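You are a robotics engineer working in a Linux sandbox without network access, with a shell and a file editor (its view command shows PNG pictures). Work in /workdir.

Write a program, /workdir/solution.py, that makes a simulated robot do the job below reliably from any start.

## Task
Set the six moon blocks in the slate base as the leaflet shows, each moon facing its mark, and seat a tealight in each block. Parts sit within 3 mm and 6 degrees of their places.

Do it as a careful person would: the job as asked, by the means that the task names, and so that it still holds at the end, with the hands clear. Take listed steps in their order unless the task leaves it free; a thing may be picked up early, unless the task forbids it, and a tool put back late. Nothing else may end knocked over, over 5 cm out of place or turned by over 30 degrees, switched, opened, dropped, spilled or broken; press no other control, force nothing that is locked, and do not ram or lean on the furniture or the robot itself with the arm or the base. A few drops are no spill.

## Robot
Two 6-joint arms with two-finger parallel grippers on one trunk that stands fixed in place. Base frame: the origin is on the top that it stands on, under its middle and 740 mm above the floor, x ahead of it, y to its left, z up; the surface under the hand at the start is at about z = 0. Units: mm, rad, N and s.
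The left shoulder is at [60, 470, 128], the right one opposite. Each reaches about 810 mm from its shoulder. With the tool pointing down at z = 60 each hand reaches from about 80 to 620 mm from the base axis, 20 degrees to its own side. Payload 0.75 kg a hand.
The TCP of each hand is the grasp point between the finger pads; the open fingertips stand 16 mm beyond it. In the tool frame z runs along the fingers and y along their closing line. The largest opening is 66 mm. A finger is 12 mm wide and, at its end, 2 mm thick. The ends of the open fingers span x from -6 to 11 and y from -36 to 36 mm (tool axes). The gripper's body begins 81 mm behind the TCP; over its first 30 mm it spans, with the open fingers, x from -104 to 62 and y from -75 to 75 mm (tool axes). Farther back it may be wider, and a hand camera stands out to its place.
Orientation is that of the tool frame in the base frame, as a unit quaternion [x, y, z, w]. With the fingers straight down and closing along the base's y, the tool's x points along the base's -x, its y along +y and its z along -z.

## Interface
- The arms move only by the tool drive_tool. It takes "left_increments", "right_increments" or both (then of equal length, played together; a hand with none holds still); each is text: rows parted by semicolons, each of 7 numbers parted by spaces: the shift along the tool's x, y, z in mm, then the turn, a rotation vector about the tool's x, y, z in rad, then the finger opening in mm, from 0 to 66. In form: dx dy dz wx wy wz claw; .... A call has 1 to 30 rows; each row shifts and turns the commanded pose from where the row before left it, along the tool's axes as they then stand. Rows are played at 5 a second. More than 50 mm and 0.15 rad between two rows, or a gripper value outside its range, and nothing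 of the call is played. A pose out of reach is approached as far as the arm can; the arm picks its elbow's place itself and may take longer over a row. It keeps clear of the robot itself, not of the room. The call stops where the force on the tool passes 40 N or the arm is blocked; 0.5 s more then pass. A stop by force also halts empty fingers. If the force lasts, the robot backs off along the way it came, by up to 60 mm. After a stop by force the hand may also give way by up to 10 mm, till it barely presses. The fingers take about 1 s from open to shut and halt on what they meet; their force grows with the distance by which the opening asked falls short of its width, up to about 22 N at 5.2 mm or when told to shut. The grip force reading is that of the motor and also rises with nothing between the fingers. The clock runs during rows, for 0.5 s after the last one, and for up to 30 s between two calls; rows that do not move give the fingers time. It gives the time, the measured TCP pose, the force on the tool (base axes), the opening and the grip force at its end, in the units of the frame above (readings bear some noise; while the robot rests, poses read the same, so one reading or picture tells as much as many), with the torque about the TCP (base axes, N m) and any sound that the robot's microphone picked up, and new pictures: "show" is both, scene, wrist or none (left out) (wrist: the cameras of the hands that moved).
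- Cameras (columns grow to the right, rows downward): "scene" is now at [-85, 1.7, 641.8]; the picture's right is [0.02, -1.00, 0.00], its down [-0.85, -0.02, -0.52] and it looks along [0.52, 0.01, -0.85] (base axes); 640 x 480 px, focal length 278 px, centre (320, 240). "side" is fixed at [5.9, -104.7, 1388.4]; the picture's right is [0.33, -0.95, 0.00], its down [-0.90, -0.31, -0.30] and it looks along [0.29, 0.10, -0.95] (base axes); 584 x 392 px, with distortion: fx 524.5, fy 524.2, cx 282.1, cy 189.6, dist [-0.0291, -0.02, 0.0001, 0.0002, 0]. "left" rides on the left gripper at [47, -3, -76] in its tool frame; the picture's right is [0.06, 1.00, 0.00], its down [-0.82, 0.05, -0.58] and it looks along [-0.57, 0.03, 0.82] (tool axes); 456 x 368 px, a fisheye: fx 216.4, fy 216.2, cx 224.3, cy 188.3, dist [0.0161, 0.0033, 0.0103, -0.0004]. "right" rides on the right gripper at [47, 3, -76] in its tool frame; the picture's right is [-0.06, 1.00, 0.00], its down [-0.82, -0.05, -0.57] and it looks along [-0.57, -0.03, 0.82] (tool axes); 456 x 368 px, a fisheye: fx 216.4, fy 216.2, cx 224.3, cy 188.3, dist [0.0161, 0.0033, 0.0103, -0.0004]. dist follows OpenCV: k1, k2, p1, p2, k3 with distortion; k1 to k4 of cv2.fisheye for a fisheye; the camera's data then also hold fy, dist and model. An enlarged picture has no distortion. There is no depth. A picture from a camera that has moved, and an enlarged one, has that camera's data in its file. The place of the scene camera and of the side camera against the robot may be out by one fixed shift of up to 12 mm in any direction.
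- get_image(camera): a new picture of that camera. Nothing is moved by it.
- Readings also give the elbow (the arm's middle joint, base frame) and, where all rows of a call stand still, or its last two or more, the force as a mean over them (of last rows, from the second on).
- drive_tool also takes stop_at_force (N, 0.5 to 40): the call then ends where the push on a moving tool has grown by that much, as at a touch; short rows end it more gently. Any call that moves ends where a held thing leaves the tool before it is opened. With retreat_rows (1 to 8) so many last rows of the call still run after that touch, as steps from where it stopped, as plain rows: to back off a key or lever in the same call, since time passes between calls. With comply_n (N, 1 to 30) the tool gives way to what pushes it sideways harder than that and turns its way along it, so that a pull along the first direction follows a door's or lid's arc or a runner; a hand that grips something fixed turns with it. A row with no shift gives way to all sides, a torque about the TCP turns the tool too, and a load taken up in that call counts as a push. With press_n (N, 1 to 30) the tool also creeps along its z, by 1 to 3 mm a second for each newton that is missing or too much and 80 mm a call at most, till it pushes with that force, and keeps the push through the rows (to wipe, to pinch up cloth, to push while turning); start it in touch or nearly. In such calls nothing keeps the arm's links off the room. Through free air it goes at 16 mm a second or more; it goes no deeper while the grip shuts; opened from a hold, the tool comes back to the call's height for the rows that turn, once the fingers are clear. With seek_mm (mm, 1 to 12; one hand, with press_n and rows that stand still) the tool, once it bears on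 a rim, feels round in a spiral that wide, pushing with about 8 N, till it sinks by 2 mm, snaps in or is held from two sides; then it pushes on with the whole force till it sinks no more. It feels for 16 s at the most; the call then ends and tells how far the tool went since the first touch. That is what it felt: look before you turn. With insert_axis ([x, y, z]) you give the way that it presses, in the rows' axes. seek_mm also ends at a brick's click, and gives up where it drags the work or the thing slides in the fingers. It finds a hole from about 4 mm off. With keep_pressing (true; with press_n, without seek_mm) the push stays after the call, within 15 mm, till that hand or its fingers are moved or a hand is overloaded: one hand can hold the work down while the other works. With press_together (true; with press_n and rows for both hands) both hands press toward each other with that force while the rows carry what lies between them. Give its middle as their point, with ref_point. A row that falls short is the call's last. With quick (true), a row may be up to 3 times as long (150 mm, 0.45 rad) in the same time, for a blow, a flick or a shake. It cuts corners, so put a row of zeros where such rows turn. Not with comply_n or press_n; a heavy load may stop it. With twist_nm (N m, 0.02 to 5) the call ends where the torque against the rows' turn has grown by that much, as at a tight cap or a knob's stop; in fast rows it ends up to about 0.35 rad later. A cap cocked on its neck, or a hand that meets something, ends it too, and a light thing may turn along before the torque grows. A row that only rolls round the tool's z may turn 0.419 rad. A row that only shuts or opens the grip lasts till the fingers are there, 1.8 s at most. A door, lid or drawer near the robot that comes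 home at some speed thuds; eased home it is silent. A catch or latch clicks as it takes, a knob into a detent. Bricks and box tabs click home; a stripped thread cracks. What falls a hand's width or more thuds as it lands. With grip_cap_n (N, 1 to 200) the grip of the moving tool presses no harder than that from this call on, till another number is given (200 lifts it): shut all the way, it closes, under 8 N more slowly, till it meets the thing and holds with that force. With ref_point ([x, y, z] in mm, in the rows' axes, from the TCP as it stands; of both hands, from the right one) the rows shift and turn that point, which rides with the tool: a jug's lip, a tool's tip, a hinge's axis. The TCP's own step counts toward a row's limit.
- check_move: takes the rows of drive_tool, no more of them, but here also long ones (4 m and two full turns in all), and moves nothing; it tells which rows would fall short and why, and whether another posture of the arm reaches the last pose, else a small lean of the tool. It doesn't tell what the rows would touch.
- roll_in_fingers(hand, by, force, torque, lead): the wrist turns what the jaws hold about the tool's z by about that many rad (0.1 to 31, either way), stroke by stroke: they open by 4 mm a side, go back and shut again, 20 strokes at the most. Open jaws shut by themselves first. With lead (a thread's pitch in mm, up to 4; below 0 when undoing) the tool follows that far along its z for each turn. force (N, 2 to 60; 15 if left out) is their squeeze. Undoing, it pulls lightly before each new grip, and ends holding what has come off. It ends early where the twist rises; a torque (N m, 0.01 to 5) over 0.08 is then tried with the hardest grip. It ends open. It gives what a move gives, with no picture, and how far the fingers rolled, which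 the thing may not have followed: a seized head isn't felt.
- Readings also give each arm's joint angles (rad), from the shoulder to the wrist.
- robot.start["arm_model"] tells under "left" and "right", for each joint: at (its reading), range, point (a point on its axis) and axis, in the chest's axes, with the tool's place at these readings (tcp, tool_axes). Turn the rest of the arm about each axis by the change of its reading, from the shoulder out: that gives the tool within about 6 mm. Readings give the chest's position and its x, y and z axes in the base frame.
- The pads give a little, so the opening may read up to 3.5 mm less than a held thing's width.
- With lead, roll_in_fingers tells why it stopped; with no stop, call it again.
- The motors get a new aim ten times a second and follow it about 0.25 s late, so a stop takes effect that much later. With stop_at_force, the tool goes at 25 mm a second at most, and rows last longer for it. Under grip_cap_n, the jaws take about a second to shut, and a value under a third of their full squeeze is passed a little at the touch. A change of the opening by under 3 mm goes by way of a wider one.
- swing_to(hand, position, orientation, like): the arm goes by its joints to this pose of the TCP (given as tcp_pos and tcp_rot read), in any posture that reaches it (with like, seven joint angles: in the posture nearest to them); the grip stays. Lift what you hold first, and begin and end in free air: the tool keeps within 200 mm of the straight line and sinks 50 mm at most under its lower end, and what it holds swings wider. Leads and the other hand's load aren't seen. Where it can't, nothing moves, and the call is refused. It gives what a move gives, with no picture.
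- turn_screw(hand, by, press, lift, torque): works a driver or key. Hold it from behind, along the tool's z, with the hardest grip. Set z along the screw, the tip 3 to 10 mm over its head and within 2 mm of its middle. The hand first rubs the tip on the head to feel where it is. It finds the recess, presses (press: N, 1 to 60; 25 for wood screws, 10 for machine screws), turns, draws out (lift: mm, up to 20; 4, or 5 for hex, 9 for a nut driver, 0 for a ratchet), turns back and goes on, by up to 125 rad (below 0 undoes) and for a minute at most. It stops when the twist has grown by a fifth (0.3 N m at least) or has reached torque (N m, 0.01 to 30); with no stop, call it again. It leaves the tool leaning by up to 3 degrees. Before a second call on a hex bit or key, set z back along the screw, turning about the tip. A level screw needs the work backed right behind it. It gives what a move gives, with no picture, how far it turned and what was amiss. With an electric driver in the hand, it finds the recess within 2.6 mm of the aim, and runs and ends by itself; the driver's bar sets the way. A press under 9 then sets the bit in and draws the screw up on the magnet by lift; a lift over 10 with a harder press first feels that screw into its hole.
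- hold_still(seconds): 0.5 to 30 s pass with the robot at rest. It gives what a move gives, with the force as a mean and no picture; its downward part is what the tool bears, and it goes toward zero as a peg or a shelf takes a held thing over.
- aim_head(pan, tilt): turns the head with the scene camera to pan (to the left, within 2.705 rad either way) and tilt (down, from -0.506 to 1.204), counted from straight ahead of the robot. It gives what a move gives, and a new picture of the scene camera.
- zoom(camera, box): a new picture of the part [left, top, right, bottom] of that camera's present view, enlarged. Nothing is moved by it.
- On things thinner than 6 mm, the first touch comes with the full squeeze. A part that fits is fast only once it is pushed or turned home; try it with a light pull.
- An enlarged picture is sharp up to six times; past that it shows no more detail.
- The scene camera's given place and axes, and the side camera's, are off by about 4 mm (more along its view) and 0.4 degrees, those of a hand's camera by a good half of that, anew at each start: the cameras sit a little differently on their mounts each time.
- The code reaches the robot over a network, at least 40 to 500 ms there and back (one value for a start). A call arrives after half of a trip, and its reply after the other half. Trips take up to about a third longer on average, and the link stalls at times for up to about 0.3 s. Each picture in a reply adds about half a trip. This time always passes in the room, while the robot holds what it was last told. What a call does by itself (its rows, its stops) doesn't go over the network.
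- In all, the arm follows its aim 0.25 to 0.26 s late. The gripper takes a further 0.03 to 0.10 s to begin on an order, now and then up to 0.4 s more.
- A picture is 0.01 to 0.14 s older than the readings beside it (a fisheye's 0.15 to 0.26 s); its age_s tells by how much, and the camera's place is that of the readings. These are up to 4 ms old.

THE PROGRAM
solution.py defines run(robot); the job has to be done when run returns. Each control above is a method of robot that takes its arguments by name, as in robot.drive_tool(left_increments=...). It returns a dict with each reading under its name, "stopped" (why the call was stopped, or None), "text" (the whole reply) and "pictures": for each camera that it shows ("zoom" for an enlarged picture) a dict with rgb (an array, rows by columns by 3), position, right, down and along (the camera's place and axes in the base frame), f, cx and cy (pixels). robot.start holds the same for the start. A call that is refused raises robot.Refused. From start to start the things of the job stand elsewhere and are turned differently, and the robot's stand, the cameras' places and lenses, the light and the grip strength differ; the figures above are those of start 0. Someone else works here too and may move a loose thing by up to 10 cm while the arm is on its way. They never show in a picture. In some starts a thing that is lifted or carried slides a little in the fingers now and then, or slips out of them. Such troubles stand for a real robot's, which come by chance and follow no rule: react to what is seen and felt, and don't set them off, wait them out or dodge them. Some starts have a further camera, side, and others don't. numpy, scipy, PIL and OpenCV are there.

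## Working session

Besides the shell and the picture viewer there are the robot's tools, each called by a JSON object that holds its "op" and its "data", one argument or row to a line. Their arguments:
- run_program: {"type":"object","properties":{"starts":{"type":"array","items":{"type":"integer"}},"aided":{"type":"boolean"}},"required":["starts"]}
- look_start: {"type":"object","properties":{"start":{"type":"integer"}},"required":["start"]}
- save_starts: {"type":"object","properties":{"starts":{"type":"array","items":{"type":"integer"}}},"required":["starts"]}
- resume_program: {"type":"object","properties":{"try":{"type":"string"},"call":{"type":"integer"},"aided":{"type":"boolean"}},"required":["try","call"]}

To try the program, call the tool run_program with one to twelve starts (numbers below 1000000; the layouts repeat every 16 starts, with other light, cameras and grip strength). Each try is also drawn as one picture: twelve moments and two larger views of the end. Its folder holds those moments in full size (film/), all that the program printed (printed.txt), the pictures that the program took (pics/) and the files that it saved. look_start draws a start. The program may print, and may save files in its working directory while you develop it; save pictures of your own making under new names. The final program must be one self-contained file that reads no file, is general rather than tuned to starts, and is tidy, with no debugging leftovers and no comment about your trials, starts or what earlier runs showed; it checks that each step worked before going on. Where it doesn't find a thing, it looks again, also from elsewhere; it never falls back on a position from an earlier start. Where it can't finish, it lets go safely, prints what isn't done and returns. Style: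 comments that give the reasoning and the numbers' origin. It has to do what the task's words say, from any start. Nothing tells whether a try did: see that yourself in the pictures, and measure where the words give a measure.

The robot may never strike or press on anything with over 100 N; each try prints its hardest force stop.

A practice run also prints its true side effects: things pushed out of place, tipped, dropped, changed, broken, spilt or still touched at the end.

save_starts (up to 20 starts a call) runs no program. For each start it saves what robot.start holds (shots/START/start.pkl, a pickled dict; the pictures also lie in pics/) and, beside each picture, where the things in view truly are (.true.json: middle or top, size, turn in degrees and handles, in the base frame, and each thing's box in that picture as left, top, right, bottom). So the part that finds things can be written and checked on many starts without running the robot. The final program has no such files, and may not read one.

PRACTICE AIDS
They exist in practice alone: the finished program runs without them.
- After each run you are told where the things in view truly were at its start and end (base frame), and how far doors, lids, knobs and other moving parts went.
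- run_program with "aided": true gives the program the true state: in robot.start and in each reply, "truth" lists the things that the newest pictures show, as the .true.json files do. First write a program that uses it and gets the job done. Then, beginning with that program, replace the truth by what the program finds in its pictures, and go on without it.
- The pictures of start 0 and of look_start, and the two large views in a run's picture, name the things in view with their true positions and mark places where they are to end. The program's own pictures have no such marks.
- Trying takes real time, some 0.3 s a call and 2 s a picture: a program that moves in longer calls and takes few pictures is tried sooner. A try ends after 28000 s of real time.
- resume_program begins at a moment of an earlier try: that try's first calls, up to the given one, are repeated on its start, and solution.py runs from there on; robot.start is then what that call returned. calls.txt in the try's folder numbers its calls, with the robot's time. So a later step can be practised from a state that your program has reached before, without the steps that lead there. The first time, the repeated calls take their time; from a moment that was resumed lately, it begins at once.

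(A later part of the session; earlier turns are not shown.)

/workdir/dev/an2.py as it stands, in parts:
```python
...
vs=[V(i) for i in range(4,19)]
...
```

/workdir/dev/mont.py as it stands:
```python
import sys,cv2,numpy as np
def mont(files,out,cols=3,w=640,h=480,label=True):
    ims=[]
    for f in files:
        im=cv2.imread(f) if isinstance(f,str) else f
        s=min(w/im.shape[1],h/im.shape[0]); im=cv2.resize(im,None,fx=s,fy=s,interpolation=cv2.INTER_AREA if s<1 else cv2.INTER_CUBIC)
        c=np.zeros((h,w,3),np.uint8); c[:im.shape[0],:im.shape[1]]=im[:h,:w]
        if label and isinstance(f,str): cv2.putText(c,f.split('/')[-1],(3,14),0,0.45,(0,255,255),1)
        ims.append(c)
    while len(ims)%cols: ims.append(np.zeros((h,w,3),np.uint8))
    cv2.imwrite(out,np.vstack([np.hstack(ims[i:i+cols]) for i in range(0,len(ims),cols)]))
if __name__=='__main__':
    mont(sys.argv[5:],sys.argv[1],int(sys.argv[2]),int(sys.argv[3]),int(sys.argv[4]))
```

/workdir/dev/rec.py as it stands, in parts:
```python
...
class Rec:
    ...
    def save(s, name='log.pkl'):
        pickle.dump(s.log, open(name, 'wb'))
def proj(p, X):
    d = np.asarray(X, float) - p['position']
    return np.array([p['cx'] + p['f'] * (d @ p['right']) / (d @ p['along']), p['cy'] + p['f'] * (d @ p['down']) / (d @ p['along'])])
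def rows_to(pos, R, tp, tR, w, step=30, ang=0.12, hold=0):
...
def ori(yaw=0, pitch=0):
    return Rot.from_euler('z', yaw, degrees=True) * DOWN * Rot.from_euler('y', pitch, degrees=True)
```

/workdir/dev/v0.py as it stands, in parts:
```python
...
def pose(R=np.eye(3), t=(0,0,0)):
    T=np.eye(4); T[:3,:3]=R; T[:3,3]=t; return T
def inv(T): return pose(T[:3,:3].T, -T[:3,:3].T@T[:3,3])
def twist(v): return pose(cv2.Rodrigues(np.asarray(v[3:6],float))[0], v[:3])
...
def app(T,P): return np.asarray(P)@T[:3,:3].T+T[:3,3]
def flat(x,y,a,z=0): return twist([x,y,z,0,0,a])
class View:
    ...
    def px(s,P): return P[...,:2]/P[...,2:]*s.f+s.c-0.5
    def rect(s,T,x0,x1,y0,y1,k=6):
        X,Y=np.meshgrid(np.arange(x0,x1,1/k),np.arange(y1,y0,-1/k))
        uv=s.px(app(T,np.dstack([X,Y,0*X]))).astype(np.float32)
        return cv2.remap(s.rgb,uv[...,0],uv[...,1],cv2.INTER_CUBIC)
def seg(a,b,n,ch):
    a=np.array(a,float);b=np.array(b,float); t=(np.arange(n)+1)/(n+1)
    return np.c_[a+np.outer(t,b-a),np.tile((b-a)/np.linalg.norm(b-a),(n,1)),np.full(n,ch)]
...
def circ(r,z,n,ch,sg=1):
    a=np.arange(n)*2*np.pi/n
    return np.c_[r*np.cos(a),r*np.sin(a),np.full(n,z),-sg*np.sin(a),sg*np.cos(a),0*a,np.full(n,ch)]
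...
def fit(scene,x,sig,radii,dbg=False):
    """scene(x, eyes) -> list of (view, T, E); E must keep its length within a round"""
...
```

View /tmp/a.png

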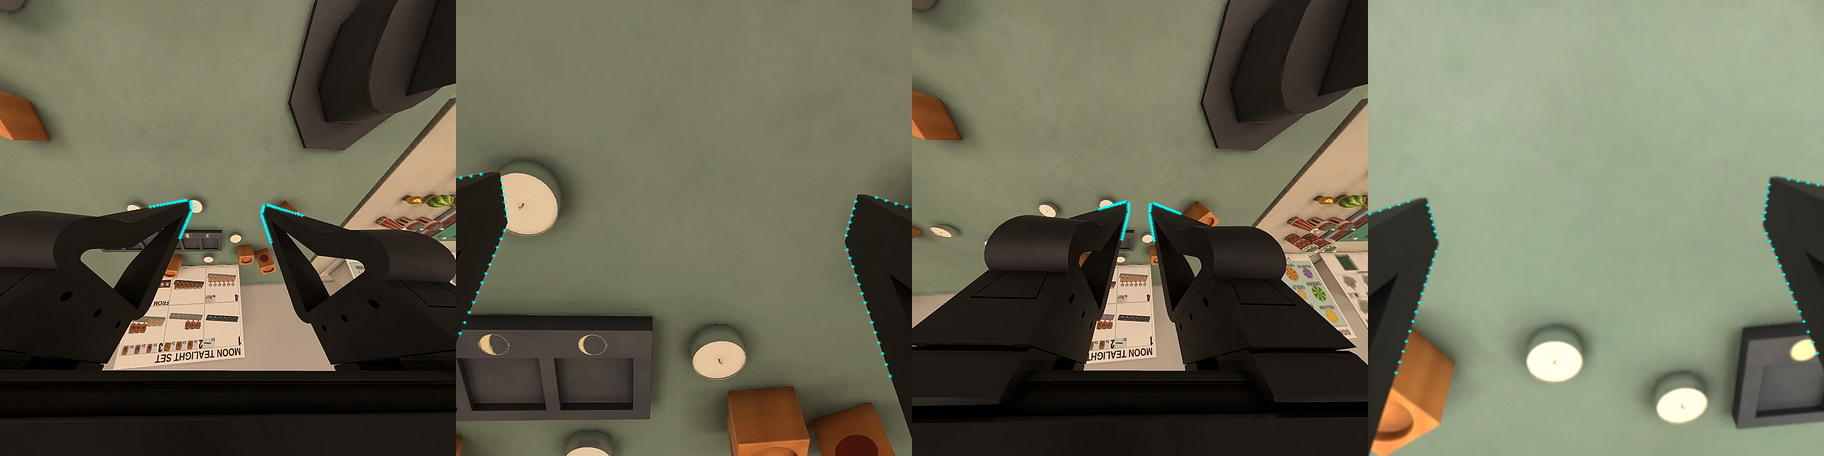

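View /tmp/b.png

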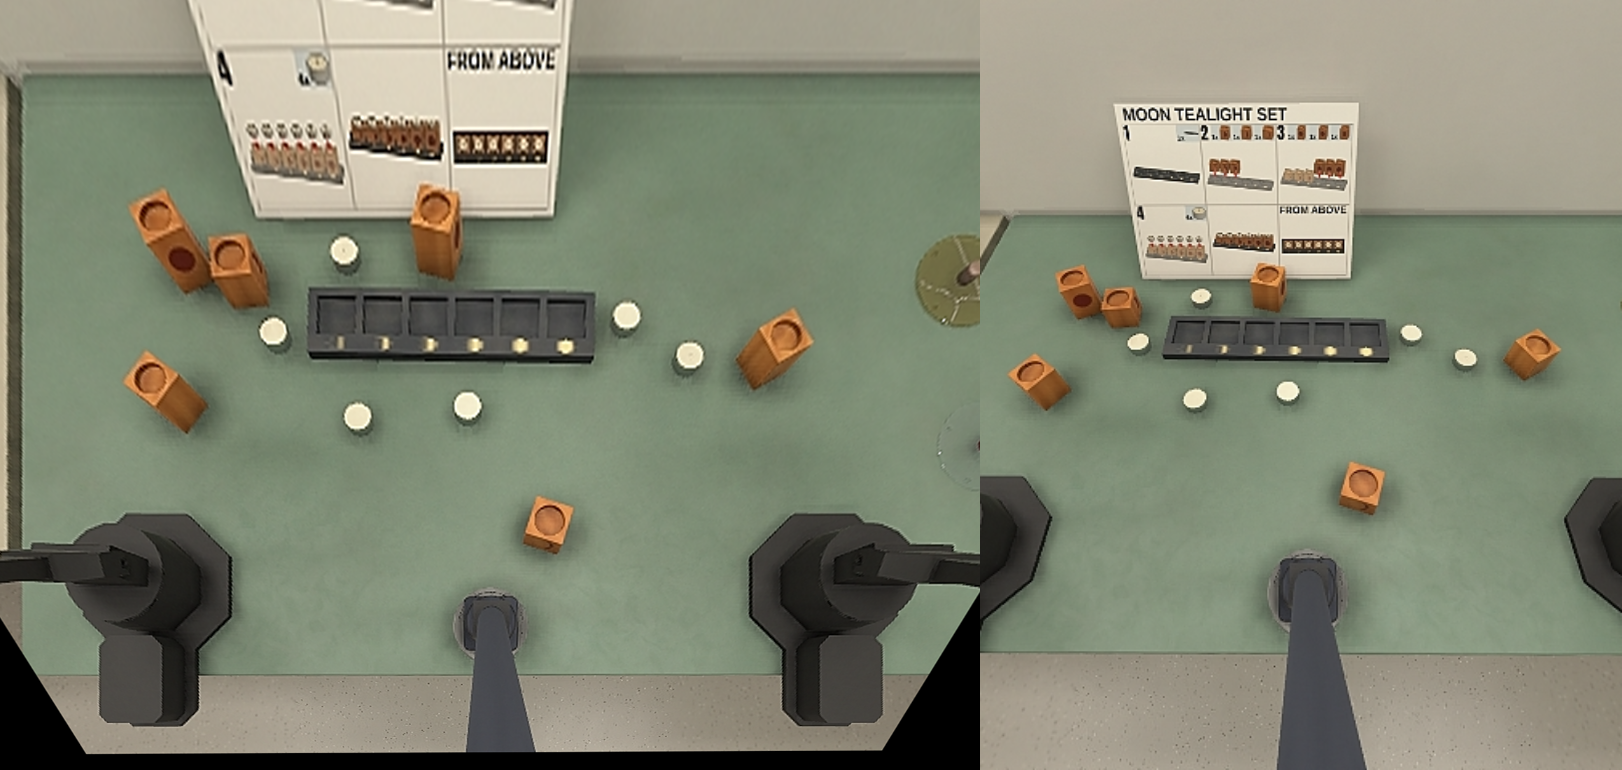

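```bash
cd /workdir; cat > dev/an7.py <<'EOF'
import pickle,sys,json; sys.path.insert(0,'/workdir/dev')
from v0 import *
np.set_printoptions(precision=2, suppress=True, linewidth=220)
for s in range(16):
    st=pickle.load(open(f'/workdir/shots/{s}/start.pkl','rb')); v=View(st['pictures']['scene']); C=inv(v.T)
    tr=json.load(open(f'/workdir/shots/{s}/pics/000_scene.true.json'))['things']
    def col(P):
        u=np.rint(v.px(app(C,P))).astype(int); ok=(u>=0).all(1)&(u<[640,480]).all(1); return np.median(v.rgb[u[ok,1],u[ok,0]],0)
    g=np.array([[x,y,0] for x in range(100,450,20) for y in range(-350,350,20)],float); m=col(g)
    o=[]
    for key in ('block','tealight','slate'):
        P=[]
        for t in tr:
            if key in t['name']:
                for a in np.random.uniform(-.25,.25,(30,2)): P.append(app(flat(*t['centre'][:2],np.radians(t['yaw'])),[a[0]*t['size'][0],a[1]*t['size'][1],t['size'][2]]))
        o.append(col(np.array(P))/m)
    t=[t for t in tr if t['name']=='leaflet'][0]
    P=np.array([app(flat(*t['centre'][:2],np.radians(t['yaw'])),[a*200,-90+140*b,262*b]) for a,b in np.random.uniform([-1,0],[1,1],(300,2))]); u=np.clip(np.rint(v.px(app(C,P))).astype(int),0,[639,479])
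    hm=[np.median(st['pictures'][h]['rgb'][10:90,130:330].reshape(-1,3),0) for h in ('left','right')]
    print(s,m,*o,np.percentile(v.rgb[u[:,1],u[:,0]],70,axis=0)/m,*hm)
EOF
python3 dev/an7.py
cat > dev/an8.py <<'EOF'
import pickle,sys; sys.path.insert(0,'/workdir/dev')
from an2 import *
x=pickle.load(open('/tmp/x.pkl','rb')); C=inv(vs[0].T@twist(x[:6]))
side=pose(np.array([[1,0,0],[0,0,-1],[0,1,0.]]),[0,-26,0]); ims=[]
for j in (0,1,4,5):
    im=vs[j].rect(C@flat(*x[16+3*j:19+3*j])@side,-30,30,-2,78,6)[:,:,::-1].copy()
    for a in range(-30,30,10): cv2.line(im,((a+30)*6,0),((a+30)*6,480),(255,255,0),1)
    for a in range(0,78,10): cv2.line(im,(0,(78-a)*6),(360,(78-a)*6),(255,255,0),1)
    ims.append(im)
a=np.hstack(ims)
b=vs[12].rect(C@flat(*x[6:9],16),-205,205,-50,50,3.5)[:,:,::-1].copy()
for k in range(-50,50,10): cv2.line(b,(0,int((50-k)*3.5)),(60,int((50-k)*3.5)),(255,255,0),1)
cv2.imwrite('/tmp/a.png',np.vstack([a[:,:1435],b]))
# depths: recess floor, pocket floor
def scene(y,yr):
    out=[]
    for j in range(6):
        W=flat(*x[16+3*j:19+3*j]); eye=inv(C@W)[:3,3]; h=objs[j]['size'][2]; E=circ(20.1,h-y[0],60,0); out.append((vs[j],C@W,E[E[:,:2]@eye[:2]/np.linalg.norm(eye[:2])<-14]))
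    W=flat(*x[6:9])
    for v in vs[13:]: out.append((v,C@W,np.vstack([seg([(k-2.5)*64+20,34,16-y[1]],[(k-2.5)*64-20,34,16-y[1]],8,0) for k in range(6)])))
    return out
print(fit(scene,[9,8],[3,3],[5,4,3,2])[:2])
EOF
python3 dev/an8.py
```

```text
0 [121.  136.  112.5] [1.38 0.75 0.51] [1.93 1.62 1.64] [0.56 0.5  0.58] [1.77 1.51 1.65] [150. 148. 119.] [161. 172. 147.]
1 [122. 133. 111.] [1.27 0.73 0.49] [1.94 1.68 1.76] [0.55 0.5  0.59] [1.81 1.58 1.76] [158. 172. 150.] [161. 177. 156.]
2 [118. 130. 105.] [1.32 0.71 0.5 ] [1.98 1.73 1.82] [0.56 0.5  0.6 ] [1.81 1.57 1.75] [162. 161. 134.] [166. 175. 147.]
3 [127. 149. 135.] [1.35 0.77 0.53] [1.92 1.64 1.7 ] [0.57 0.51 0.6 ] [1.77 1.52 1.64] [155. 169. 149.] [178. 204. 187.]
4 [123.  137.5 117. ] [1.45 0.83 0.56] [2.05 1.79 1.85] [0.62 0.57 0.68] [1.76 1.55 1.71] [151. 162. 139.] [153. 171. 153.]
5 [121. 135. 116.] [1.43 0.8  0.55] [1.98 1.68 1.71] [0.56 0.5  0.59] [1.78 1.53 1.67] [185. 206. 182.] [175. 186. 162.]
6 [124. 141. 118.] [1.34 0.74 0.5 ] [2.02 1.74 1.82] [0.56 0.51 0.6 ] [1.73 1.48 1.62] [139. 150. 130.] [172. 184. 158.]
7 [122.  127.5 103. ] [1.34 0.75 0.52] [1.98 1.69 1.76] [0.55 0.49 0.58] [1.73 1.49 1.65] [147. 160. 139.] [150. 164. 138.]
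8 [131. 145. 124.] [1.3  0.7  0.52] [1.92 1.68 1.74] [0.56 0.51 0.6 ] [1.83 1.59 1.75] [173. 182. 157.] [153. 164. 145.]
9 [124. 133. 109.] [1.4  0.76 0.5 ] [2.04 1.78 1.85] [0.56 0.51 0.58] [1.76 1.53 1.67] [167. 178. 154.] [160. 173. 149.]
10 [115.  121.5 101. ] [1.39 0.79 0.56] [1.98 1.74 1.8 ] [0.57 0.52 0.61] [1.77 1.55 1.7 ] [135. 140. 117.] [111. 102. 101.]
11 [118. 127. 105.] [1.43 0.8  0.54] [2.08 1.79 1.83] [0.6  0.53 0.61] [1.73 1.51 1.66] [112. 115. 114.] [137. 148. 128.]
12 [121. 135. 115.] [1.39 0.8  0.55] [2.03 1.75 1.81] [0.51 0.46 0.54] [1.74 1.49 1.63] [141. 154. 133.] [160. 165. 138.]
13 [140. 149. 119.] [1.37 0.76 0.55] [1.82 1.64 1.68] [0.55 0.48 0.57] [1.75 1.5  1.66] [186. 200. 170.] [166. 185. 162.]
14 [130. 145. 125.] [1.45 0.82 0.58] [1.96 1.7  1.75] [0.55 0.49 0.59] [1.79 1.55 1.67] [108. 109. 109.] [145. 162. 144.]
15 [131. 143. 116.] [1.45 0.81 0.58] [1.95 1.72 1.76] [0.58 0.52 0.62] [1.81 1.55 1.71] [149. 168. 149.] [145. 157. 135.]
(array([7.94, 8.37]), array([0.08, 0.1 ]))
```

View /tmp/a.png

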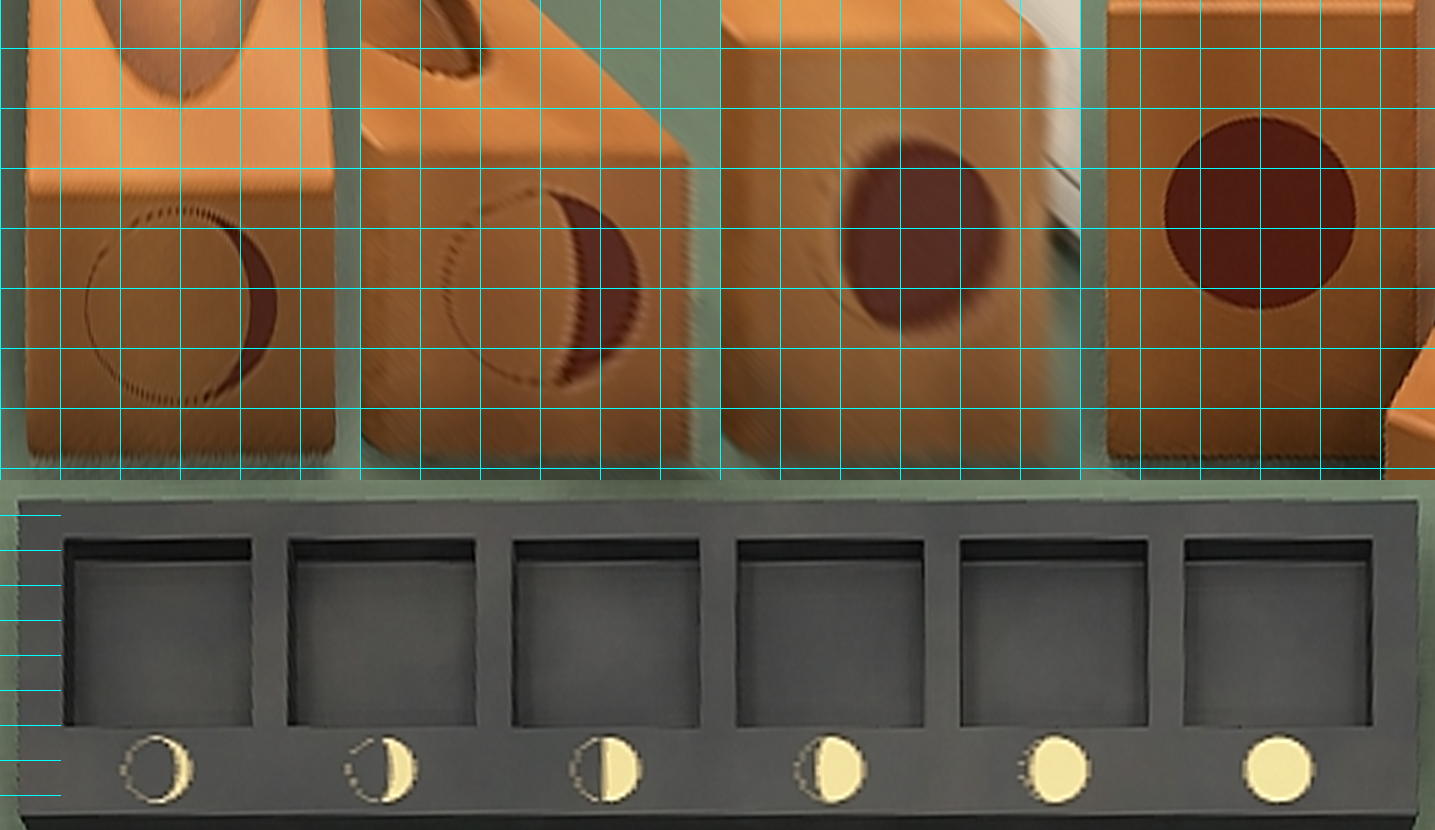

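```bash
cd /workdir; cat > src/p0_head.py <<'EOF'
"""Set six moon blocks in the slate base and seat a tealight in each.

The parts have about 1 mm of play in their places, while the arms' readings are out by up
to a centimetre and several degrees. So everything is measured with the cameras, by fitting
the parts' known outlines to the pictures:

* the scene camera maps the table and checks every step afterwards;
* a hand's camera tells where that hand truly is in this map, and how it holds its part.

One arm works at a time while the other is parked. A part that no arm can take straight to
its place, or a block whose moon has not been seen yet, is first set down on a free spot.
Units are mm and rad. Poses are 4x4 matrices; most functions also take stacks of them.
"""
import itertools

import cv2
import numpy as np
from scipy.spatial import ConvexHull
from scipy.spatial.transform import Rotation

# The parts, as measured in enlarged pictures. A part's frame stands under its middle, z up.
# The base's x runs along the pockets; its marks, and a block's moon, are on the -y side.
BASE_SIZE = (400.0, 90.0, 16.0)
POCKETS = [((k - 2.5) * 64.0, 7.0) for k in range(6)]
POCKET_SIDE, POCKET_DEPTH = 54.0, 8.0
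MARK_Y, MARK_RADIUS = -32.5, 10.0
BLOCK_SIDE, BLOCK_BEVEL = 52.0, 1.0
RECESS_RADIUS, RECESS_DEPTH = 20.1, 8.0
MOON_RADIUS, MOON_RISE = 16.0, 4.0          # the moon's middle is 4 mm above half height
TEALIGHT_RADIUS, TEALIGHT_HEIGHT = 19.0, 18.0
WAX_RADIUS, WAX_HEIGHT = 18.4, 17.0
LEAFLET_SIZE, LEAFLET_LEAN = (420.0, 297.0), np.radians(28)
# The leaflet's order: the fuller the moon, the taller its block. Name, height, lit width.
PHASES = [("thin crescent", 46.0, 4.5), ("wide crescent", 52.0, 10.5), ("half moon", 58.0, 16.0),
          ("gibbous moon", 64.0, 21.5), ("nearly full moon", 70.0, 26.5), ("full moon", 76.0, 32.0)]


class Trouble(Exception):
    """A step did not work out; the job goes on from a fresh look at the table."""


EOF
cat > src/p1_geom.py <<'EOF'
# ---------------------------------------------------------------- poses

def pose(R=np.eye(3), t=(0.0, 0.0, 0.0)):
    R, t = np.asarray(R, float), np.asarray(t, float)
    T = np.zeros(np.broadcast_shapes(R.shape[:-2], t.shape[:-1]) + (4, 4))
    T[..., :3, :3], T[..., :3, 3], T[..., 3, 3] = R, t, 1.0
    return T


def inv(T):
    R = np.swapaxes(T[..., :3, :3], -1, -2)
    return pose(R, -(R @ T[..., :3, 3:])[..., 0])


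def twist(v):
    """The pose of a shift v[:3] and a rotation vector v[3:]."""
    v = np.asarray(v, float)
    if v.ndim == 1:
        return pose(cv2.Rodrigues(v[3:])[0], v[:3])
    return pose(Rotation.from_rotvec(v[:, 3:]).as_matrix(), v[:, :3])


def untwist(T):
    return np.concatenate([T[..., :3, 3], Rotation.from_matrix(T[..., :3, :3]).as_rotvec()], -1)


def shift(x=0.0, y=0.0, z=0.0):
    return pose(t=np.stack(np.broadcast_arrays(x, y, z), -1))


def turn(axis, angle):
    """The turn by an angle about axis 0, 1 or 2."""
    angle = np.asarray(angle, float)
    T = np.tile(np.eye(4), angle.shape + (1, 1))
    i, j = (axis + 1) % 3, (axis + 2) % 3
    T[..., i, i] = T[..., j, j] = np.cos(angle)
    T[..., j, i], T[..., i, j] = np.sin(angle), -np.sin(angle)
    return T


def flat(x, y, yaw, z=0.0):
    return shift(x, y, z) @ turn(2, yaw)


def slid(T, v):
    """T moved over the table by v[:2] and turned by v[2] about the vertical through it."""
    v = np.asarray(v, float)
    return flat(T[0, 3] + v[..., 0], T[1, 3] + v[..., 1], v[..., 2]) @ shift(-T[0, 3], -T[1, 3]) @ T


def apply(T, points):
    return np.asarray(points, float) @ np.swapaxes(T[..., :3, :3], -1, -2) + (
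        T[..., None, :3, 3] if T.ndim > 2 else T[:3, 3])


def yaw_of(T):
    return np.arctan2(T[..., 1, 0], T[..., 0, 0])


def lean_of(T):
    return np.arccos(np.clip(T[..., 2, 2], -1, 1))


def wrapped(angle):
    return (angle + np.pi) % (2 * np.pi) - np.pi


def norm(v):
    return np.linalg.norm(v, axis=-1)


def unit(v):
    return v / np.maximum(norm(v), 1e-9)[..., None]


def grid(*axes):
    return np.stack(np.meshgrid(*axes, indexing="ij"), -1).reshape(-1, len(axes)).astype(float)


# ---------------------------------------------------------------- shapes
# An outline is a table of edge samples: point (3), direction (3) and what the picture shows
# to the left of that direction, as against the right. These three also name the colours.
BRIGHT, DARK, WOOD = range(3)


def line(a, b, left, step):
    a, b = np.asarray(a, float), np.asarray(b, float)
    n = max(3, int(norm(b - a) / step))
    along = (np.arange(n) + 1) / (n + 1)
    return np.c_[a + np.outer(along, b - a), np.tile(unit(b - a), (n, 1)), np.full(n, left)]


def circle(radius, z, left, n, sense=1):
    a = np.arange(n) * 2 * np.pi / n
    c, s = np.cos(a), np.sin(a)
    return np.c_[radius * c, radius * s, np.full(n, z), -sense * s, sense * c, 0 * a, np.full(n, left)]


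class Solid:
    """A convex body, given by its corners."""

    def __init__(self, corners):
        self.corners = np.asarray(corners, float)
        self.planes = np.unique(ConvexHull(self.corners).equations.round(6), axis=0)

    def hides(self, eye, points, grown):
        """Which points lie in or behind the body, grown by so much, as seen from the eye."""
        start = self.planes[:, :3] @ eye + self.planes[:, 3] - grown
        rate = (points - eye) @ self.planes[:, :3].T
        crossing = -start / np.where(np.abs(rate) < 1e-9, 1e-9, rate)
        enter = np.where(rate < 0, crossing, 0.0).max(1)
        leave = np.where(rate >= 0, crossing, 1.0).min(1)
        return np.maximum(enter, 0.0) < np.minimum(leave, 1.0)


class Box(Solid):
    bevel = 0.0

    def __init__(self, x, y, z):
        self.half, self.middle, self.height = np.array([x, y, z]) / 2, np.array([0, 0, z / 2]), z
        super().__init__(self.middle + self.half * grid([-1, 1], [-1, 1], [-1, 1]))

    def distance(self, points):
        out = np.abs(points - self.middle) - self.half
        return norm(np.maximum(out, 0)) + np.minimum(out.max(-1), 0)

    def faces_seen(self, eye):
        """The normals of the faces turned to the eye."""
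        return [n for n in np.r_[np.eye(3), -np.eye(3)] if n @ (eye - self.middle) > abs(n @ self.half)]

    def outline(self, eye, up, step):
        """The silhouette, and the creases beside the face that the light falls on."""
        seen, parts = self.faces_seen(eye), [np.zeros((0, 7))]
        core = self.half - self.bevel
        for n, m in itertools.product(seen, np.r_[np.eye(3), -np.eye(3)]):
            if n @ m:
                continue
            along, middle = np.cross(n, m), self.middle + core * (n + m)
            if not any(m @ other > 0 for other in seen):
                left, out = self.colour, unit(np.cross(along, eye - middle))
            elif (n - m) @ up > 0.5:
                left, out = BRIGHT, unit(n + m)
            else:
                continue
            middle = middle + self.bevel * out
            parts.append(line(middle - core * along, middle + core * along, left, step))
        return np.vstack(parts)

    def skin(self, eye):
        """Points on the faces in view, where the picture should show the part's colour."""
        inner = grid(*[[-0.6, 0.0, 0.6]] * 3)
        return np.vstack([self.middle + self.half * (inner[inner @ n == 0] + n) for n in self.faces_seen(eye)])


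class BlockShape(Box):
    colour, bevel, step = WOOD, BLOCK_BEVEL, 4.0

    def __init__(self, phase):
        self.phase = phase
        self.name = PHASES[phase][0] + " block"
        super().__init__(BLOCK_SIDE, BLOCK_SIDE, PHASES[phase][1])

    def outline(self, eye, up, step):
        edges = super().outline(eye, up, step)
        if eye[2] < self.height + 0.2 * norm(eye):
            return edges
        return np.vstack([edges, circle(RECESS_RADIUS, self.height, BRIGHT, int(120 / step), -1)])


class BaseShape(Box):
    colour, step, name = DARK, 6.0, "slate base"

    def __init__(self):
        super().__init__(*BASE_SIZE)

    def outline(self, eye, up, step):
        rim = np.array([[-1, -1], [-1, 1], [1, 1], [1, -1], [-1, -1]]) * POCKET_SIDE / 2
        return np.vstack([super().outline(eye, up, step)] + [
            line([*(a + pocket), self.height], [*(b + pocket), self.height], BRIGHT, step)
            for pocket in POCKETS for a, b in zip(rim, rim[1:])])

    def skin(self, eye):
        return grid(np.linspace(-194, 194, 7), [-40, -10, 15, 40], [self.height])


class TealightShape(Solid):
    colour, step, name, height = BRIGHT, 3.0, "tealight", TEALIGHT_HEIGHT
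    middle = np.array([0, 0, TEALIGHT_HEIGHT / 2])

    def __init__(self):
        super().__init__(np.vstack([circle(TEALIGHT_RADIUS, z, 0, 12)[:, :3] for z in (0, self.height)]))

    def distance(self, points):
        out = np.stack([norm(points[..., :2]) - TEALIGHT_RADIUS,
                        np.abs(points[..., 2] - self.height / 2) - self.height / 2], -1)
        return norm(np.maximum(out, 0)) + np.minimum(out.max(-1), 0)

    def outline(self, eye, up, step):
        """The wax's edge only, as the cup mirrors its surroundings. The near rim hides some."""
        edges = circle(WAX_RADIUS, WAX_HEIGHT, BRIGHT, int(120 / step))
        edges[edges[:, :2] @ eye[:2] > WAX_RADIUS ** 2, 2] = self.height
        return edges if eye[2] > self.height else edges[:0]

    def skin(self, eye):
        return np.vstack([circle(r, WAX_HEIGHT, 0, 8)[:, :3] for r in (6, 14)])


class LeafletShape(Solid):
    """The leaning board and the stand behind it; its frame is at the board's foot."""
    colour, step, name = BRIGHT, 12.0, "leaflet"

    def __init__(self):
        self.slope = np.array([0, np.sin(LEAFLET_LEAN), np.cos(LEAFLET_LEAN)])
        self.side, self.top = np.array([LEAFLET_SIZE[0] / 2, 0, 0]), LEAFLET_SIZE[1] * self.slope
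        self.height, self.middle = self.top[2], self.top / 2
        super().__init__([s * self.side + p for s in (-1, 1)
                          for p in (np.zeros(3), self.top, self.top + [0, 50, 0], [0, 190, 0])])

    def distance(self, points):
        return (points @ self.planes[:, :3].T + self.planes[:, 3]).max(-1)

    def outline(self, eye, up, step):
        frame = [-self.side, self.side, self.side + self.top, self.top - self.side, -self.side]
        return np.vstack([line(a, b, BRIGHT, step) for a, b in zip(frame, frame[1:])])

    def skin(self, eye):
        return grid(np.linspace(-0.9, 0.9, 7), [0.04, 0.2, 0.5]) @ [self.side, self.top]


class FingerShape(Solid):
    """A finger in the tool's frame. Its edges' slopes are from the hand camera's pictures."""
    step = 2.0

    def __init__(self, side, opening):
        self.side = side
        corners = np.array([[5, 0, 16], [-5, 0, 16], [5, 1.8, 16], [-5, 1.8, 16], [10.8, 17, -14],
                            [-15, 2.9, -14], [10.8, 2.9, -14], [20, 45, -45], [-15, 45, -45],
                            [20, 45, -81], [-25, 45, -81], [20, 5, -81], [-25, 5, -81]], float)
        super().__init__((corners + [0, opening / 2, 0]) * [1, side, 1])

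    def outline(self, eye, up, step):
        pairs = [(4, 2), (0, 1), (1, 5)]
        return np.vstack([line(*self.corners[list(pair[::self.side])], DARK, step) for pair in pairs])


BLOCKS, TEALIGHT = [BlockShape(k) for k in range(6)], TealightShape()
BASE, LEAFLET = BaseShape(), LeafletShape()


EOF
cat > src/p2_vision.py <<'EOF'
# ---------------------------------------------------------------- fitting shapes to pictures
# A "scene" is a list of (shape, pose in the camera's frame); its members hide each other.

class View:
    """An undistorted picture. Colours are judged against the mat's, which cancels the light."""

    def __init__(self, picture, mat=None):
        axes = np.c_[picture["right"], picture["down"], picture["along"]]
        self.given = pose(Rotation.from_matrix(axes).as_matrix(), picture["position"])
        self.f, self.centre = picture["f"], np.array([picture["cx"], picture["cy"]]) - 0.5
        self.size = np.array(picture["rgb"].shape[1::-1])
        rgb = cv2.GaussianBlur(picture["rgb"].astype(np.float32), (0, 0), 0.8)
        if mat is None:
            table = apply(inv(self.given), grid(range(100, 450, 15), range(-400, 400, 15), [0]))
            seen = sample(rgb, self.pixels(table[self.shows(table)]))
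            mat = np.median(seen[seen[:, 1] > 0.7 * np.percentile(seen[:, 1], 80)], axis=0)
        self.mat, self.rgb = mat, rgb / mat
        grey = self.rgb.mean(2)
        self.channels = np.dstack([grey, -grey, self.rgb[..., 0] - self.rgb[..., 1]])
        # Against the mat, wood is 1.8 times as red as green, wax 1.7 and paper 1.5 times as
        # bright, slate half as bright. The ramps lie between these and the mat's own 1.
        green = self.rgb[..., 1]
        wood = np.clip((self.rgb[..., 0] / (green + 0.05) - 1.2) / 0.2, 0, 1)
        self.colours = np.dstack([np.clip((green - 1.2) / 0.2, 0, 1) * (1 - wood),
                                  np.clip((0.8 - green) / 0.15, 0, 1) * (1 - wood), wood])
        self.slopes = {}

    def pixels(self, points):
        return points[..., :2] / np.maximum(points[..., 2:], 1.0) * self.f + self.centre

    def shows(self, points):
        at = self.pixels(points)
        return (points[..., 2] > 10) & (at > 3).all(-1) & (at < self.size - 4).all(-1)

    def onto_plane(self, camera, pixels, z):
        """Where the rays through these pixels meet the level z."""
        rays = np.c_[(pixels - self.centre) / self.f, np.ones(len(pixels))] @ camera[:3, :3].T
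        return camera[:3, 3] + rays * ((z - camera[2, 3]) / np.minimum(rays[:, 2], -1e-3))[:, None]

    def across(self, points, directions):
        """The samples' pixels, and unit vectors that point to their right-hand side."""
        at = self.pixels(points)
        along = unit(self.pixels(points + 0.1 * directions) - at)
        return at, np.stack([-along[..., 1], along[..., 0]], -1)

    def match(self, poses, edges, blur):
        """How well an outline lies on the picture's edges in each of many poses, -1 to 1."""
        if blur not in self.slopes:
            down, right = np.gradient(cv2.GaussianBlur(self.channels, (0, 0), blur), axis=(0, 1))
            self.slopes[blur] = np.pad(np.stack([right, down], -1)[1:-1, 1:-1] * blur / 0.06,
                                       ((1, 1), (1, 1), (0, 0), (0, 0)))
        at, right = self.across(apply(poses, edges[:, :3]), edges[:, 3:6] @ poses[:, :3, :3].transpose(0, 2, 1))
        u, v = np.moveaxis(np.clip(np.rint(at), 0, self.size - 1).astype(int), -1, 0)
        return np.tanh(-(self.slopes[blur][v, u, edges[:, 6].astype(int)] * right).sum(-1)).mean(1)

    def fill(self, poses, skin, colour):
        """The share of a skin's points that show the colour, in each of many poses."""
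        at = np.clip(np.rint(self.pixels(apply(poses, skin))), 0, self.size - 1).astype(int)
        return self.colours[at[..., 1], at[..., 0], colour].mean(-1)

    def edges_near(self, T, edges, reach):
        """For each sample the likeliest edge within reach: pixel, normal and weight."""
        at, right = self.across(apply(T, edges[:, :3]), edges[:, 3:6] @ T[:3, :3].T)
        steps, rows = np.arange(-reach - 1, reach + 1.01, 0.5), np.arange(len(edges))
        profile = sum(sample(self.channels, (at + side * right[:, ::-1] * [1, -1])[:, None]
                             + steps[:, None] * right[:, None]) for side in (-1.2, 0, 1.2)) / 3
        profile = profile[rows, :, edges[:, 6].astype(int)]
        drop = profile[:, :-2] - profile[:, 2:]
        before, here, after, steps = drop[:, :-2], drop[:, 1:-1], drop[:, 2:], steps[2:-2]
        peaks = np.where((here >= before) & (here > after), here, 0)
        best = np.argmax(np.sqrt(np.maximum(peaks, 0)) * np.exp(-0.5 * (steps / reach) ** 2), 1)
        a, b, c = before[rows, best], here[rows, best], after[rows, best]
        offset = steps[best] + np.clip(0.25 * (a - c) / np.minimum(a - 2 * b + c, -1e-9), -0.5, 0.5)
        # Grain makes slopes of about 0.01 a pixel, a real edge 0.05 or more.
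        return at + right * offset[:, None], right, np.clip((peaks[rows, best] - 0.012) / 0.03, 0, 1)


def sample(image, pixels):
    at = pixels.reshape(len(pixels), -1, 2).astype(np.float32)
    values = cv2.remap(image, at[..., 0], at[..., 1], cv2.INTER_LINEAR, borderMode=cv2.BORDER_REPLICATE)
    return values.reshape(pixels.shape[:-1] + image.shape[2:])


def in_sight(view, scene, k, points):
    """Which of these points of the scene's k-th member the picture shows."""
    points = apply(scene[k][1], points)
    seen = view.shows(points)
    for j, (shape, T) in enumerate(scene):
        if j != k and seen.any():
            back = inv(T)
            seen[seen] = ~shape.hides(back[:3, 3], apply(back, points[seen]), 0.7)
    return seen


def outline_in(view, scene, k, up):
    """The visible edge samples of the k-th member, no denser than one in 4 pixels."""
    shape, T = scene[k]
    eye = inv(T)[:3, 3]
    edges = shape.outline(eye, up @ T[:3, :3], max(shape.step, 4 * norm(eye) / view.f))
    return edges[in_sight(view, scene, k, edges[:, :3])] if len(edges) else edges


class Fit:
    """Adjusts unknowns until the outlines lie on the pictures' edges.

    scenes(x) gives, for each picture, (view, camera pose, [(shape, pose)], members to fit).
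    The unknowns are expected about 0 within `spread`; the search begins at `start` and
    narrows through `reaches` (pixels). Afterwards `seen` and `found` count, for each picture
    and member, the samples in view and those that have an edge within 1.2 pixels.
    """

    def __init__(self, scenes, spread, reaches, start=None):
        self.scenes, spread = scenes, np.asarray(spread, float)
        self.x = np.zeros(len(spread)) if start is None else np.array(start, float)
        self.error = spread
        self.seen, self.found = {}, {}
        for reach in reaches:
            self.marks = self.find_edges(reach)
            if not self.marks:
                return
            strength = np.concatenate([mark[-1] for mark in self.marks.values()])
            miss = self.misses(self.x)
            slope = np.array([self.misses(self.x + 1e-4 * d) - miss for d in np.diag(spread)]).T / 1e-4
            step = np.zeros(len(spread))
            for _ in range(4):
                # Samples far off their edge have found some other edge, and count little.
                weight = strength / (1 + ((miss + slope @ step) / max(0.7, reach / 3)) ** 2) ** 2
                normal = slope.T @ (slope * weight[:, None]) + np.eye(len(spread))
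                step = -np.linalg.solve(normal, slope.T @ (weight * miss) + self.x / spread)
            self.x = self.x + step * spread
        self.error = spread * np.sqrt(np.diag(np.linalg.inv(normal)))
        good = iter((np.abs(self.misses(self.x)) < 1.2) & (strength > 0))
        for key, (edges, *_) in self.marks.items():
            self.seen[key], self.found[key] = len(edges), sum(itertools.islice(good, len(edges)))

    def find_edges(self, reach):
        marks = {}
        for n, (view, camera, members, wanted) in enumerate(self.scenes(self.x)):
            back = inv(camera)
            scene = [(shape, back @ T) for shape, T in members]
            for k in wanted:
                edges = outline_in(view, scene, k, camera[2, :3])
                if len(edges):
                    marks[n, k] = (edges, *view.edges_near(scene[k][1], edges, reach))
        return marks

    def misses(self, x):
        scenes, out = self.scenes(x), []
        backs = [inv(camera) for _, camera, _, _ in scenes]
        for (n, k), (edges, at, right, _) in self.marks.items():
            view, _, members, _ = scenes[n]
            out.append(((view.pixels(apply(backs[n] @ members[k][1], edges[:, :3])) - at) * right).sum(1))
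        return np.concatenate(out)

    def support(self, k, least=8):
        """The share of member k's visible outline that was found; None if too little shows."""
        seen = sum(count for key, count in self.seen.items() if key[1] == k)
        return sum(count for key, count in self.found.items() if key[1] == k) / seen if seen >= least else None


def narrow(score, guesses, blurs, rng):
    """Random search: keeps the best guesses and draws new ones about them, ever sharper."""
    spread = guesses.std(0) * 1.5 * len(guesses) ** (-1 / guesses.shape[1])
    for blur in blurs:
        marks = score(guesses, blur)
        best = guesses[np.argsort(-marks)[:25]]
        guesses = np.vstack([best, np.repeat(best, 20, 0) + spread * rng.standard_normal((500, len(spread)))])
        spread = spread * 0.6
    return best[0], marks.max()


def search(view, camera, shape, rest, spots, yaws, rng):
    """The best pose for a shape that rests so, from guesses of its middle and its turn."""
    back, middle = inv(camera), apply(rest, shape.middle)
    rest = shift(-middle[0], -middle[1]) @ rest
    guesses = np.c_[spots[:, :2], yaws]
    eye = inv(back @ flat(*np.median(guesses, 0)) @ rest)[:3, 3]
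    edges, skin = shape.outline(eye, rest[2, :3], 2 * shape.step), shape.skin(eye)
    if not len(edges):
        return flat(*guesses[0]) @ rest, -1.0

    def score(guesses, blur):
        poses = back @ flat(*guesses.T) @ rest
        marks = view.fill(poses, skin, shape.colour)
        likely = np.argsort(-marks)[:1000]
        marks[likely] += 1 + 2 * view.match(poses[likely], edges, blur)
        return marks

    blur = max(1.0, round(0.6 * shape.step * view.f / norm(eye)))
    best, mark = narrow(score, guesses, (2 * blur, 1.5 * blur, blur, blur, max(1.0, blur / 2)), rng)
    return flat(*best) @ rest, mark


def moon_evidence(view, scene, k):
    """For each side of a block, from -y on round z: above 0 it shows the moon, below 0 not."""
    (shape, T), evidence = scene[k], np.zeros(4)
    lit = PHASES[shape.phase][2]
    # The lit part lies between the disc's right rim and an ellipse; a margin is left out.
    rise, part = grid(np.linspace(-0.55, 0.55, 9), [0.35, 0.5, 0.65]).T
    patch = np.c_[(MOON_RADIUS - part * lit) * np.sqrt(1 - rise ** 2), rise * MOON_RADIUS]
    plain = np.c_[np.full(len(patch), MOON_RADIUS + 5), patch[:, 1]]
    spots = np.insert(np.vstack([patch, plain]) + [0, shape.height / 2 + MOON_RISE], 1, -BLOCK_SIDE / 2, 1)
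    for side in range(4):
        face = turn(2, side * np.pi / 2)
        eye = inv(T @ face)[:3, 3] - spots[0]
        sharpness = lit * view.f * -eye[1] / norm(eye) ** 2       # the lit part's width in pixels
        points = apply(face, spots)
        seen = in_sight(view, scene, k, points).reshape(2, -1).all(0)
        if -eye[1] < 0.17 * norm(eye) or sharpness < 2.5 or seen.mean() < 0.5:
            continue
        moon, wood = sample(view.rgb, view.pixels(apply(T, points))).reshape(2, -1, 3)[:, seen]
        if np.median(wood[:, 0] / (wood[:, 1] + 0.05)) > 1.3:
            # The moon is about 0.45 times as green as the wood beside it.
            evidence[side] = np.clip((0.75 - np.median(moon[:, 1] / wood[:, 1])) / 0.2, -1, 1) * min(sharpness / 5, 1)
    return evidence


EOF
cat > src/p3_table.py <<'EOF'
# ---------------------------------------------------------------- the map of the table

class Thing:
    def __init__(self, shape, T):
        self.shape, self.T = shape, T
        self.moon = np.zeros(4)             # for a block: the evidence for each side

    @property
    def middle(self):
        return apply(self.T, self.shape.middle)

    @property
    def upright(self):
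        return lean_of(self.T) < np.radians(8)

    def moon_side(self):
        """The side with the moon: seen to have it, or the only one not seen to be plain."""
        order = np.argsort(-self.moon)
        first, second = self.moon[order[:2]]
        return int(order[0]) if first - second > 0.45 and (first > 0.45 or second < -0.45) else None


def seat(base, pocket):
    return base.T @ shift(*POCKETS[pocket], BASE.height - POCKET_DEPTH)


def recess(block):
    return block.T @ shift(z=block.shape.height - RECESS_DEPTH)


class Table:
    """What stands where. The map's frame is the scene camera's, levelled on the table."""

    def __init__(self, robot, shoulders):
        self.robot, self.shoulders = robot, shoulders
        self.rng = np.random.default_rng(0)
        self.correction, self.mat = np.eye(4), None
        self.things = []

    def first(self, shape):
        return next((thing for thing in self.things if thing.shape is shape), None)

    @property
    def tealights(self):
        return [thing for thing in self.things if thing.shape is TEALIGHT]

    def members(self, *without):
        return [(thing.shape, thing.T) for thing in self.things if thing not in without]

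    def missing(self):
        return [shape for shape in [LEAFLET, BASE] + BLOCKS if not self.first(shape)] + (
            [TEALIGHT] * (6 - len(self.tealights)))

    def within_reach(self, points):
        """Where a loose thing can lie: in an arm's reach, off the arms' feet and the pole."""
        away = np.min([norm(points[:, :2] - shoulder[:2]) for shoulder in self.shoulders], 0)
        return ((away > 125) & (away < 730) & (np.abs(points[:, 1]) < 590) & (points[:, 0] > -130)
                & (norm(points[:, :2]) > 55))

    # ---- scene camera

    def camera(self, view):
        return self.correction @ view.given

    def overview(self):
        self.whole = View(self.robot.get_image(camera="scene")["pictures"]["scene"], self.mat)
        self.mat = self.whole.mat
        return self.whole

    def closeup(self, points):
        """An enlarged picture that holds these points; past six times it would not be sharper."""
        at = self.whole.pixels(apply(inv(self.camera(self.whole)), points))
        size = self.whole.size
        half = size / 2 * np.clip(((np.ptp(at, axis=0) + 16) / size).max(), 1 / 6, 1)
        middle = np.clip((at.min(0) + at.max(0)) / 2, half, size - half)
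        box = [int(round(value)) for value in np.r_[middle - half, middle + half]]
        return View(self.robot.zoom(camera="scene", box=box)["pictures"]["zoom"], self.mat)

    def read_moons(self, view, camera, extra=()):
        scene = [(shape, inv(camera) @ T) for shape, T in self.members() + list(extra)]
        for k, thing in enumerate(self.things):
            if thing.shape in BLOCKS:
                thing.moon = np.clip(thing.moon + moon_evidence(view, scene, k), -3, 3)

    def refit(self, thing, view, camera, extra=(), loose=0.0):
        """Fits a thing's place on the level where it stands; gives its pose and the support.

        `loose` lets height and lean give by so many mm, for a camera that is not yet levelled.
        """
        others = self.members(thing) + list(extra)

        def place(x):
            return slid(thing.T, x[:3]) @ twist([0, 0, x[3], x[4], x[5], 0])

        reach = int(np.clip(4 * view.f / norm(thing.middle - camera[:3, 3]), 3, 9))
        fit = Fit(lambda x: [(view, camera, [(thing.shape, place(x))] + others, [0])],
                  [5, 5, 0.1, loose + 1e-3, loose / 700 + 1e-6, loose / 700 + 1e-6], (reach, reach, 3, 2))
        return place(fit.x), fit.support(0)

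    def unexplained(self, view, camera, colour, level, extra):
        """Patches of a colour that no known thing accounts for, as pixels, the largest first."""
        mask = (view.colours[..., colour] > 0.5).astype(np.uint8)
        for shape, T in self.members() + list(extra):
            corners = apply(inv(camera) @ T, shape.corners)
            if (corners[:, 2] > 5).all() and not (shape is BASE and colour == WOOD) and not (
                    shape in BLOCKS and colour == BRIGHT):
                hull = cv2.convexHull(np.rint(view.pixels(corners)).astype(np.int32))
                cv2.fillConvexPoly(mask, hull, 0)
                cv2.polylines(mask, [hull], True, 0, 3)
        rows, columns = np.nonzero(mask)
        outside = ~self.within_reach(view.onto_plane(camera, np.c_[columns, rows], level))
        mask[rows[outside], columns[outside]] = 0
        count, labels = cv2.connectedComponents(cv2.morphologyEx(mask, cv2.MORPH_OPEN, np.ones((3, 3), np.uint8)))
        return sorted((np.argwhere(labels == k)[:, ::-1] for k in range(1, count)), key=len, reverse=True)

    def stances(self, shape, patch):
        """The ways in which a shape may rest near this patch, the usual one first."""
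        levels = [0.0]
        base = self.first(BASE)
        if base and BASE.distance(apply(inv(base.T), patch)).min() < 30:
            levels += [BASE.height - POCKET_DEPTH, BASE.height]
        return [shift(z=z) for z in levels]

    def identify(self, view, camera, patch, shapes, extra, loose):
        """Looks for one of these shapes at a patch of table points; gives a Thing or None."""
        tries = []
        for shape in shapes:
            large = shape in (BASE, LEAFLET)
            for rest in self.stances(shape, patch)[:1 if large else None]:
                count = 20000 if large else 3000
                pixels = view.pixels(apply(inv(camera), patch[self.rng.integers(len(patch), size=count)]))
                spots = view.onto_plane(camera, pixels, apply(rest, shape.middle)[2])
                spots += self.rng.normal(0, 8, spots.shape)
                # A block looks alike each quarter turn; the other shapes' fronts face the robot.
                yaws = np.arctan2(*(spots[:, :2] - camera[:2, 3]).T[::-1]) + self.rng.uniform(0, np.pi / 2, count)
                if large:
                    yaws = -np.pi / 2 + self.rng.uniform(-1, 1, count) * (np.pi / 2 if shape is BASE else 0.5)
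                T, mark = search(view, camera, shape, rest, spots, yaws, self.rng)
                tries += [(mark, shape, T)] + [(mark, shape, T @ turn(2, np.pi))] * (shape is BASE)
        best, found = 0.7, None
        for _, shape, T in sorted(tries, key=lambda entry: -entry[0])[:4]:
            thing = Thing(shape, T)
            fitted, support = self.refit(thing, view, camera, extra, loose)
            thing.T = slid(T, [*(fitted - T)[:2, 3], wrapped(yaw_of(fitted @ inv(T)))])
            eye = inv(thing.T) @ camera[:, 3]
            if (support or 0) > best and view.fill(inv(camera) @ thing.T, shape.skin(eye[:3]), shape.colour) > 0.5:
                best, found = support, thing
        return found

    def discover(self, view, camera, enlarge, extra=(), loose=0.0):
        """Adds the missing things that a picture shows. Gives the pictures they were found in."""
        pictures = []
        for group, area in (([LEAFLET], 8000), ([BASE], 8000), (BLOCKS, 500), ([TEALIGHT], 250)):
            level, refused = min(group[0].height / 2, 30), []
            while shapes := [shape for shape in group if shape in self.missing()]:
                patches = [view.onto_plane(camera, pixels, level)
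                           for pixels in self.unexplained(view, camera, group[0].colour, level, extra)]
                patches = [patch for patch in patches
                           if len(patch) * (norm(patch.mean(0) - camera[:3, 3]) / view.f) ** 2 > area
                           and all(norm(patch.mean(0) - old) > 15 for old in refused)]
                if not patches or len(refused) > 5:
                    break
                close = self.closeup(patches[0]) if enlarge and group[0] is not LEAFLET else view
                eye = self.camera(close) if enlarge else camera
                thing = self.identify(close, eye, patches[0], shapes, extra, loose)
                if thing:
                    self.things.append(thing)
                    pictures.append((close, thing))
                else:
                    refused.append(patches[0].mean(0))
        return pictures

    def level(self, pictures):
        """Corrects the scene camera's height and lean so that the things have their true sizes."""
        things, before = list(self.things), self.correction
        eye = shift(*self.camera(self.whole)[:3, 3])

        def correction(x):
            return eye @ twist([0, 0, x[0], x[1], x[2], 0]) @ inv(eye) @ before

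        def scenes(x):
            members = [(thing.shape, slid(thing.T, v)) for thing, v in zip(things, x[3:].reshape(-1, 3))]
            return [(view, correction(x) @ view.given, members, [things.index(thing)])
                    for view, thing in pictures if thing.shape is not LEAFLET]

        fit = Fit(scenes, [10, 0.01, 0.01] + [20, 20, 0.1] * len(things), (8, 6, 4, 3, 2, 2))
        self.correction = correction(fit.x)
        for thing, v in zip(things, fit.x[3:].reshape(-1, 3)):
            thing.T = slid(thing.T, v)

    def first_survey(self):
        # At this tilt the picture reaches from behind the pole to the leaflet's top.
        self.robot.aim_head(pan=0.0, tilt=1.0)
        view = self.overview()
        pictures = self.discover(view, self.camera(view), True, loose=10.0)
        if any(thing.shape is not LEAFLET for _, thing in pictures):
            self.level(pictures)
        for close, _ in pictures:
            self.read_moons(close, self.camera(close))


EOF
cat > dev/build.py <<'EOF'
import glob,sys
parts=sorted(glob.glob('/workdir/src/p*.py'))
src=''.join(open(p).read() for p in parts).rstrip()+'\n'
open('/workdir/dev/core.py','w').write(src)
if len(sys.argv)>1:
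    if sys.argv[1]=='final': open('/workdir/solution.py','w').write(src)
    else: open('/workdir/solution.py','w').write(src+'\n\n'+open(sys.argv[1]).read())
print(len(src.splitlines()),'lines')
EOF
cat > dev/x_survey.py <<'EOF'
import sys, time; sys.path.insert(0,'/workdir/dev')
from rec import Rec, rows_to, ori, Rot
import json
def run(robot):
    rb=Rec(robot); s=rb.start
    for h,y in (('left',470),('right',-470)):
        p=np.array(s[h+'_tcp_pos']); R=Rot.from_quat(s[h+'_tcp_rot'])
        rb.drive_tool(**{h+'_increments':rows_to(p,R,[270,y,300],ori(),66)})
    t0=time.process_time()
    tb=Table(rb,[np.array([60,470,128.]),np.array([60,-470,128.])])
    try: tb.first_survey()
    finally: rb.save()
    print('cpu',time.process_time()-t0,'missing',[m.name for m in tb.missing()],'corr',untwist(tb.correction).round(4))
EOF
python3 dev/build.py dev/x_survey.py
```

```text
706 lines
```

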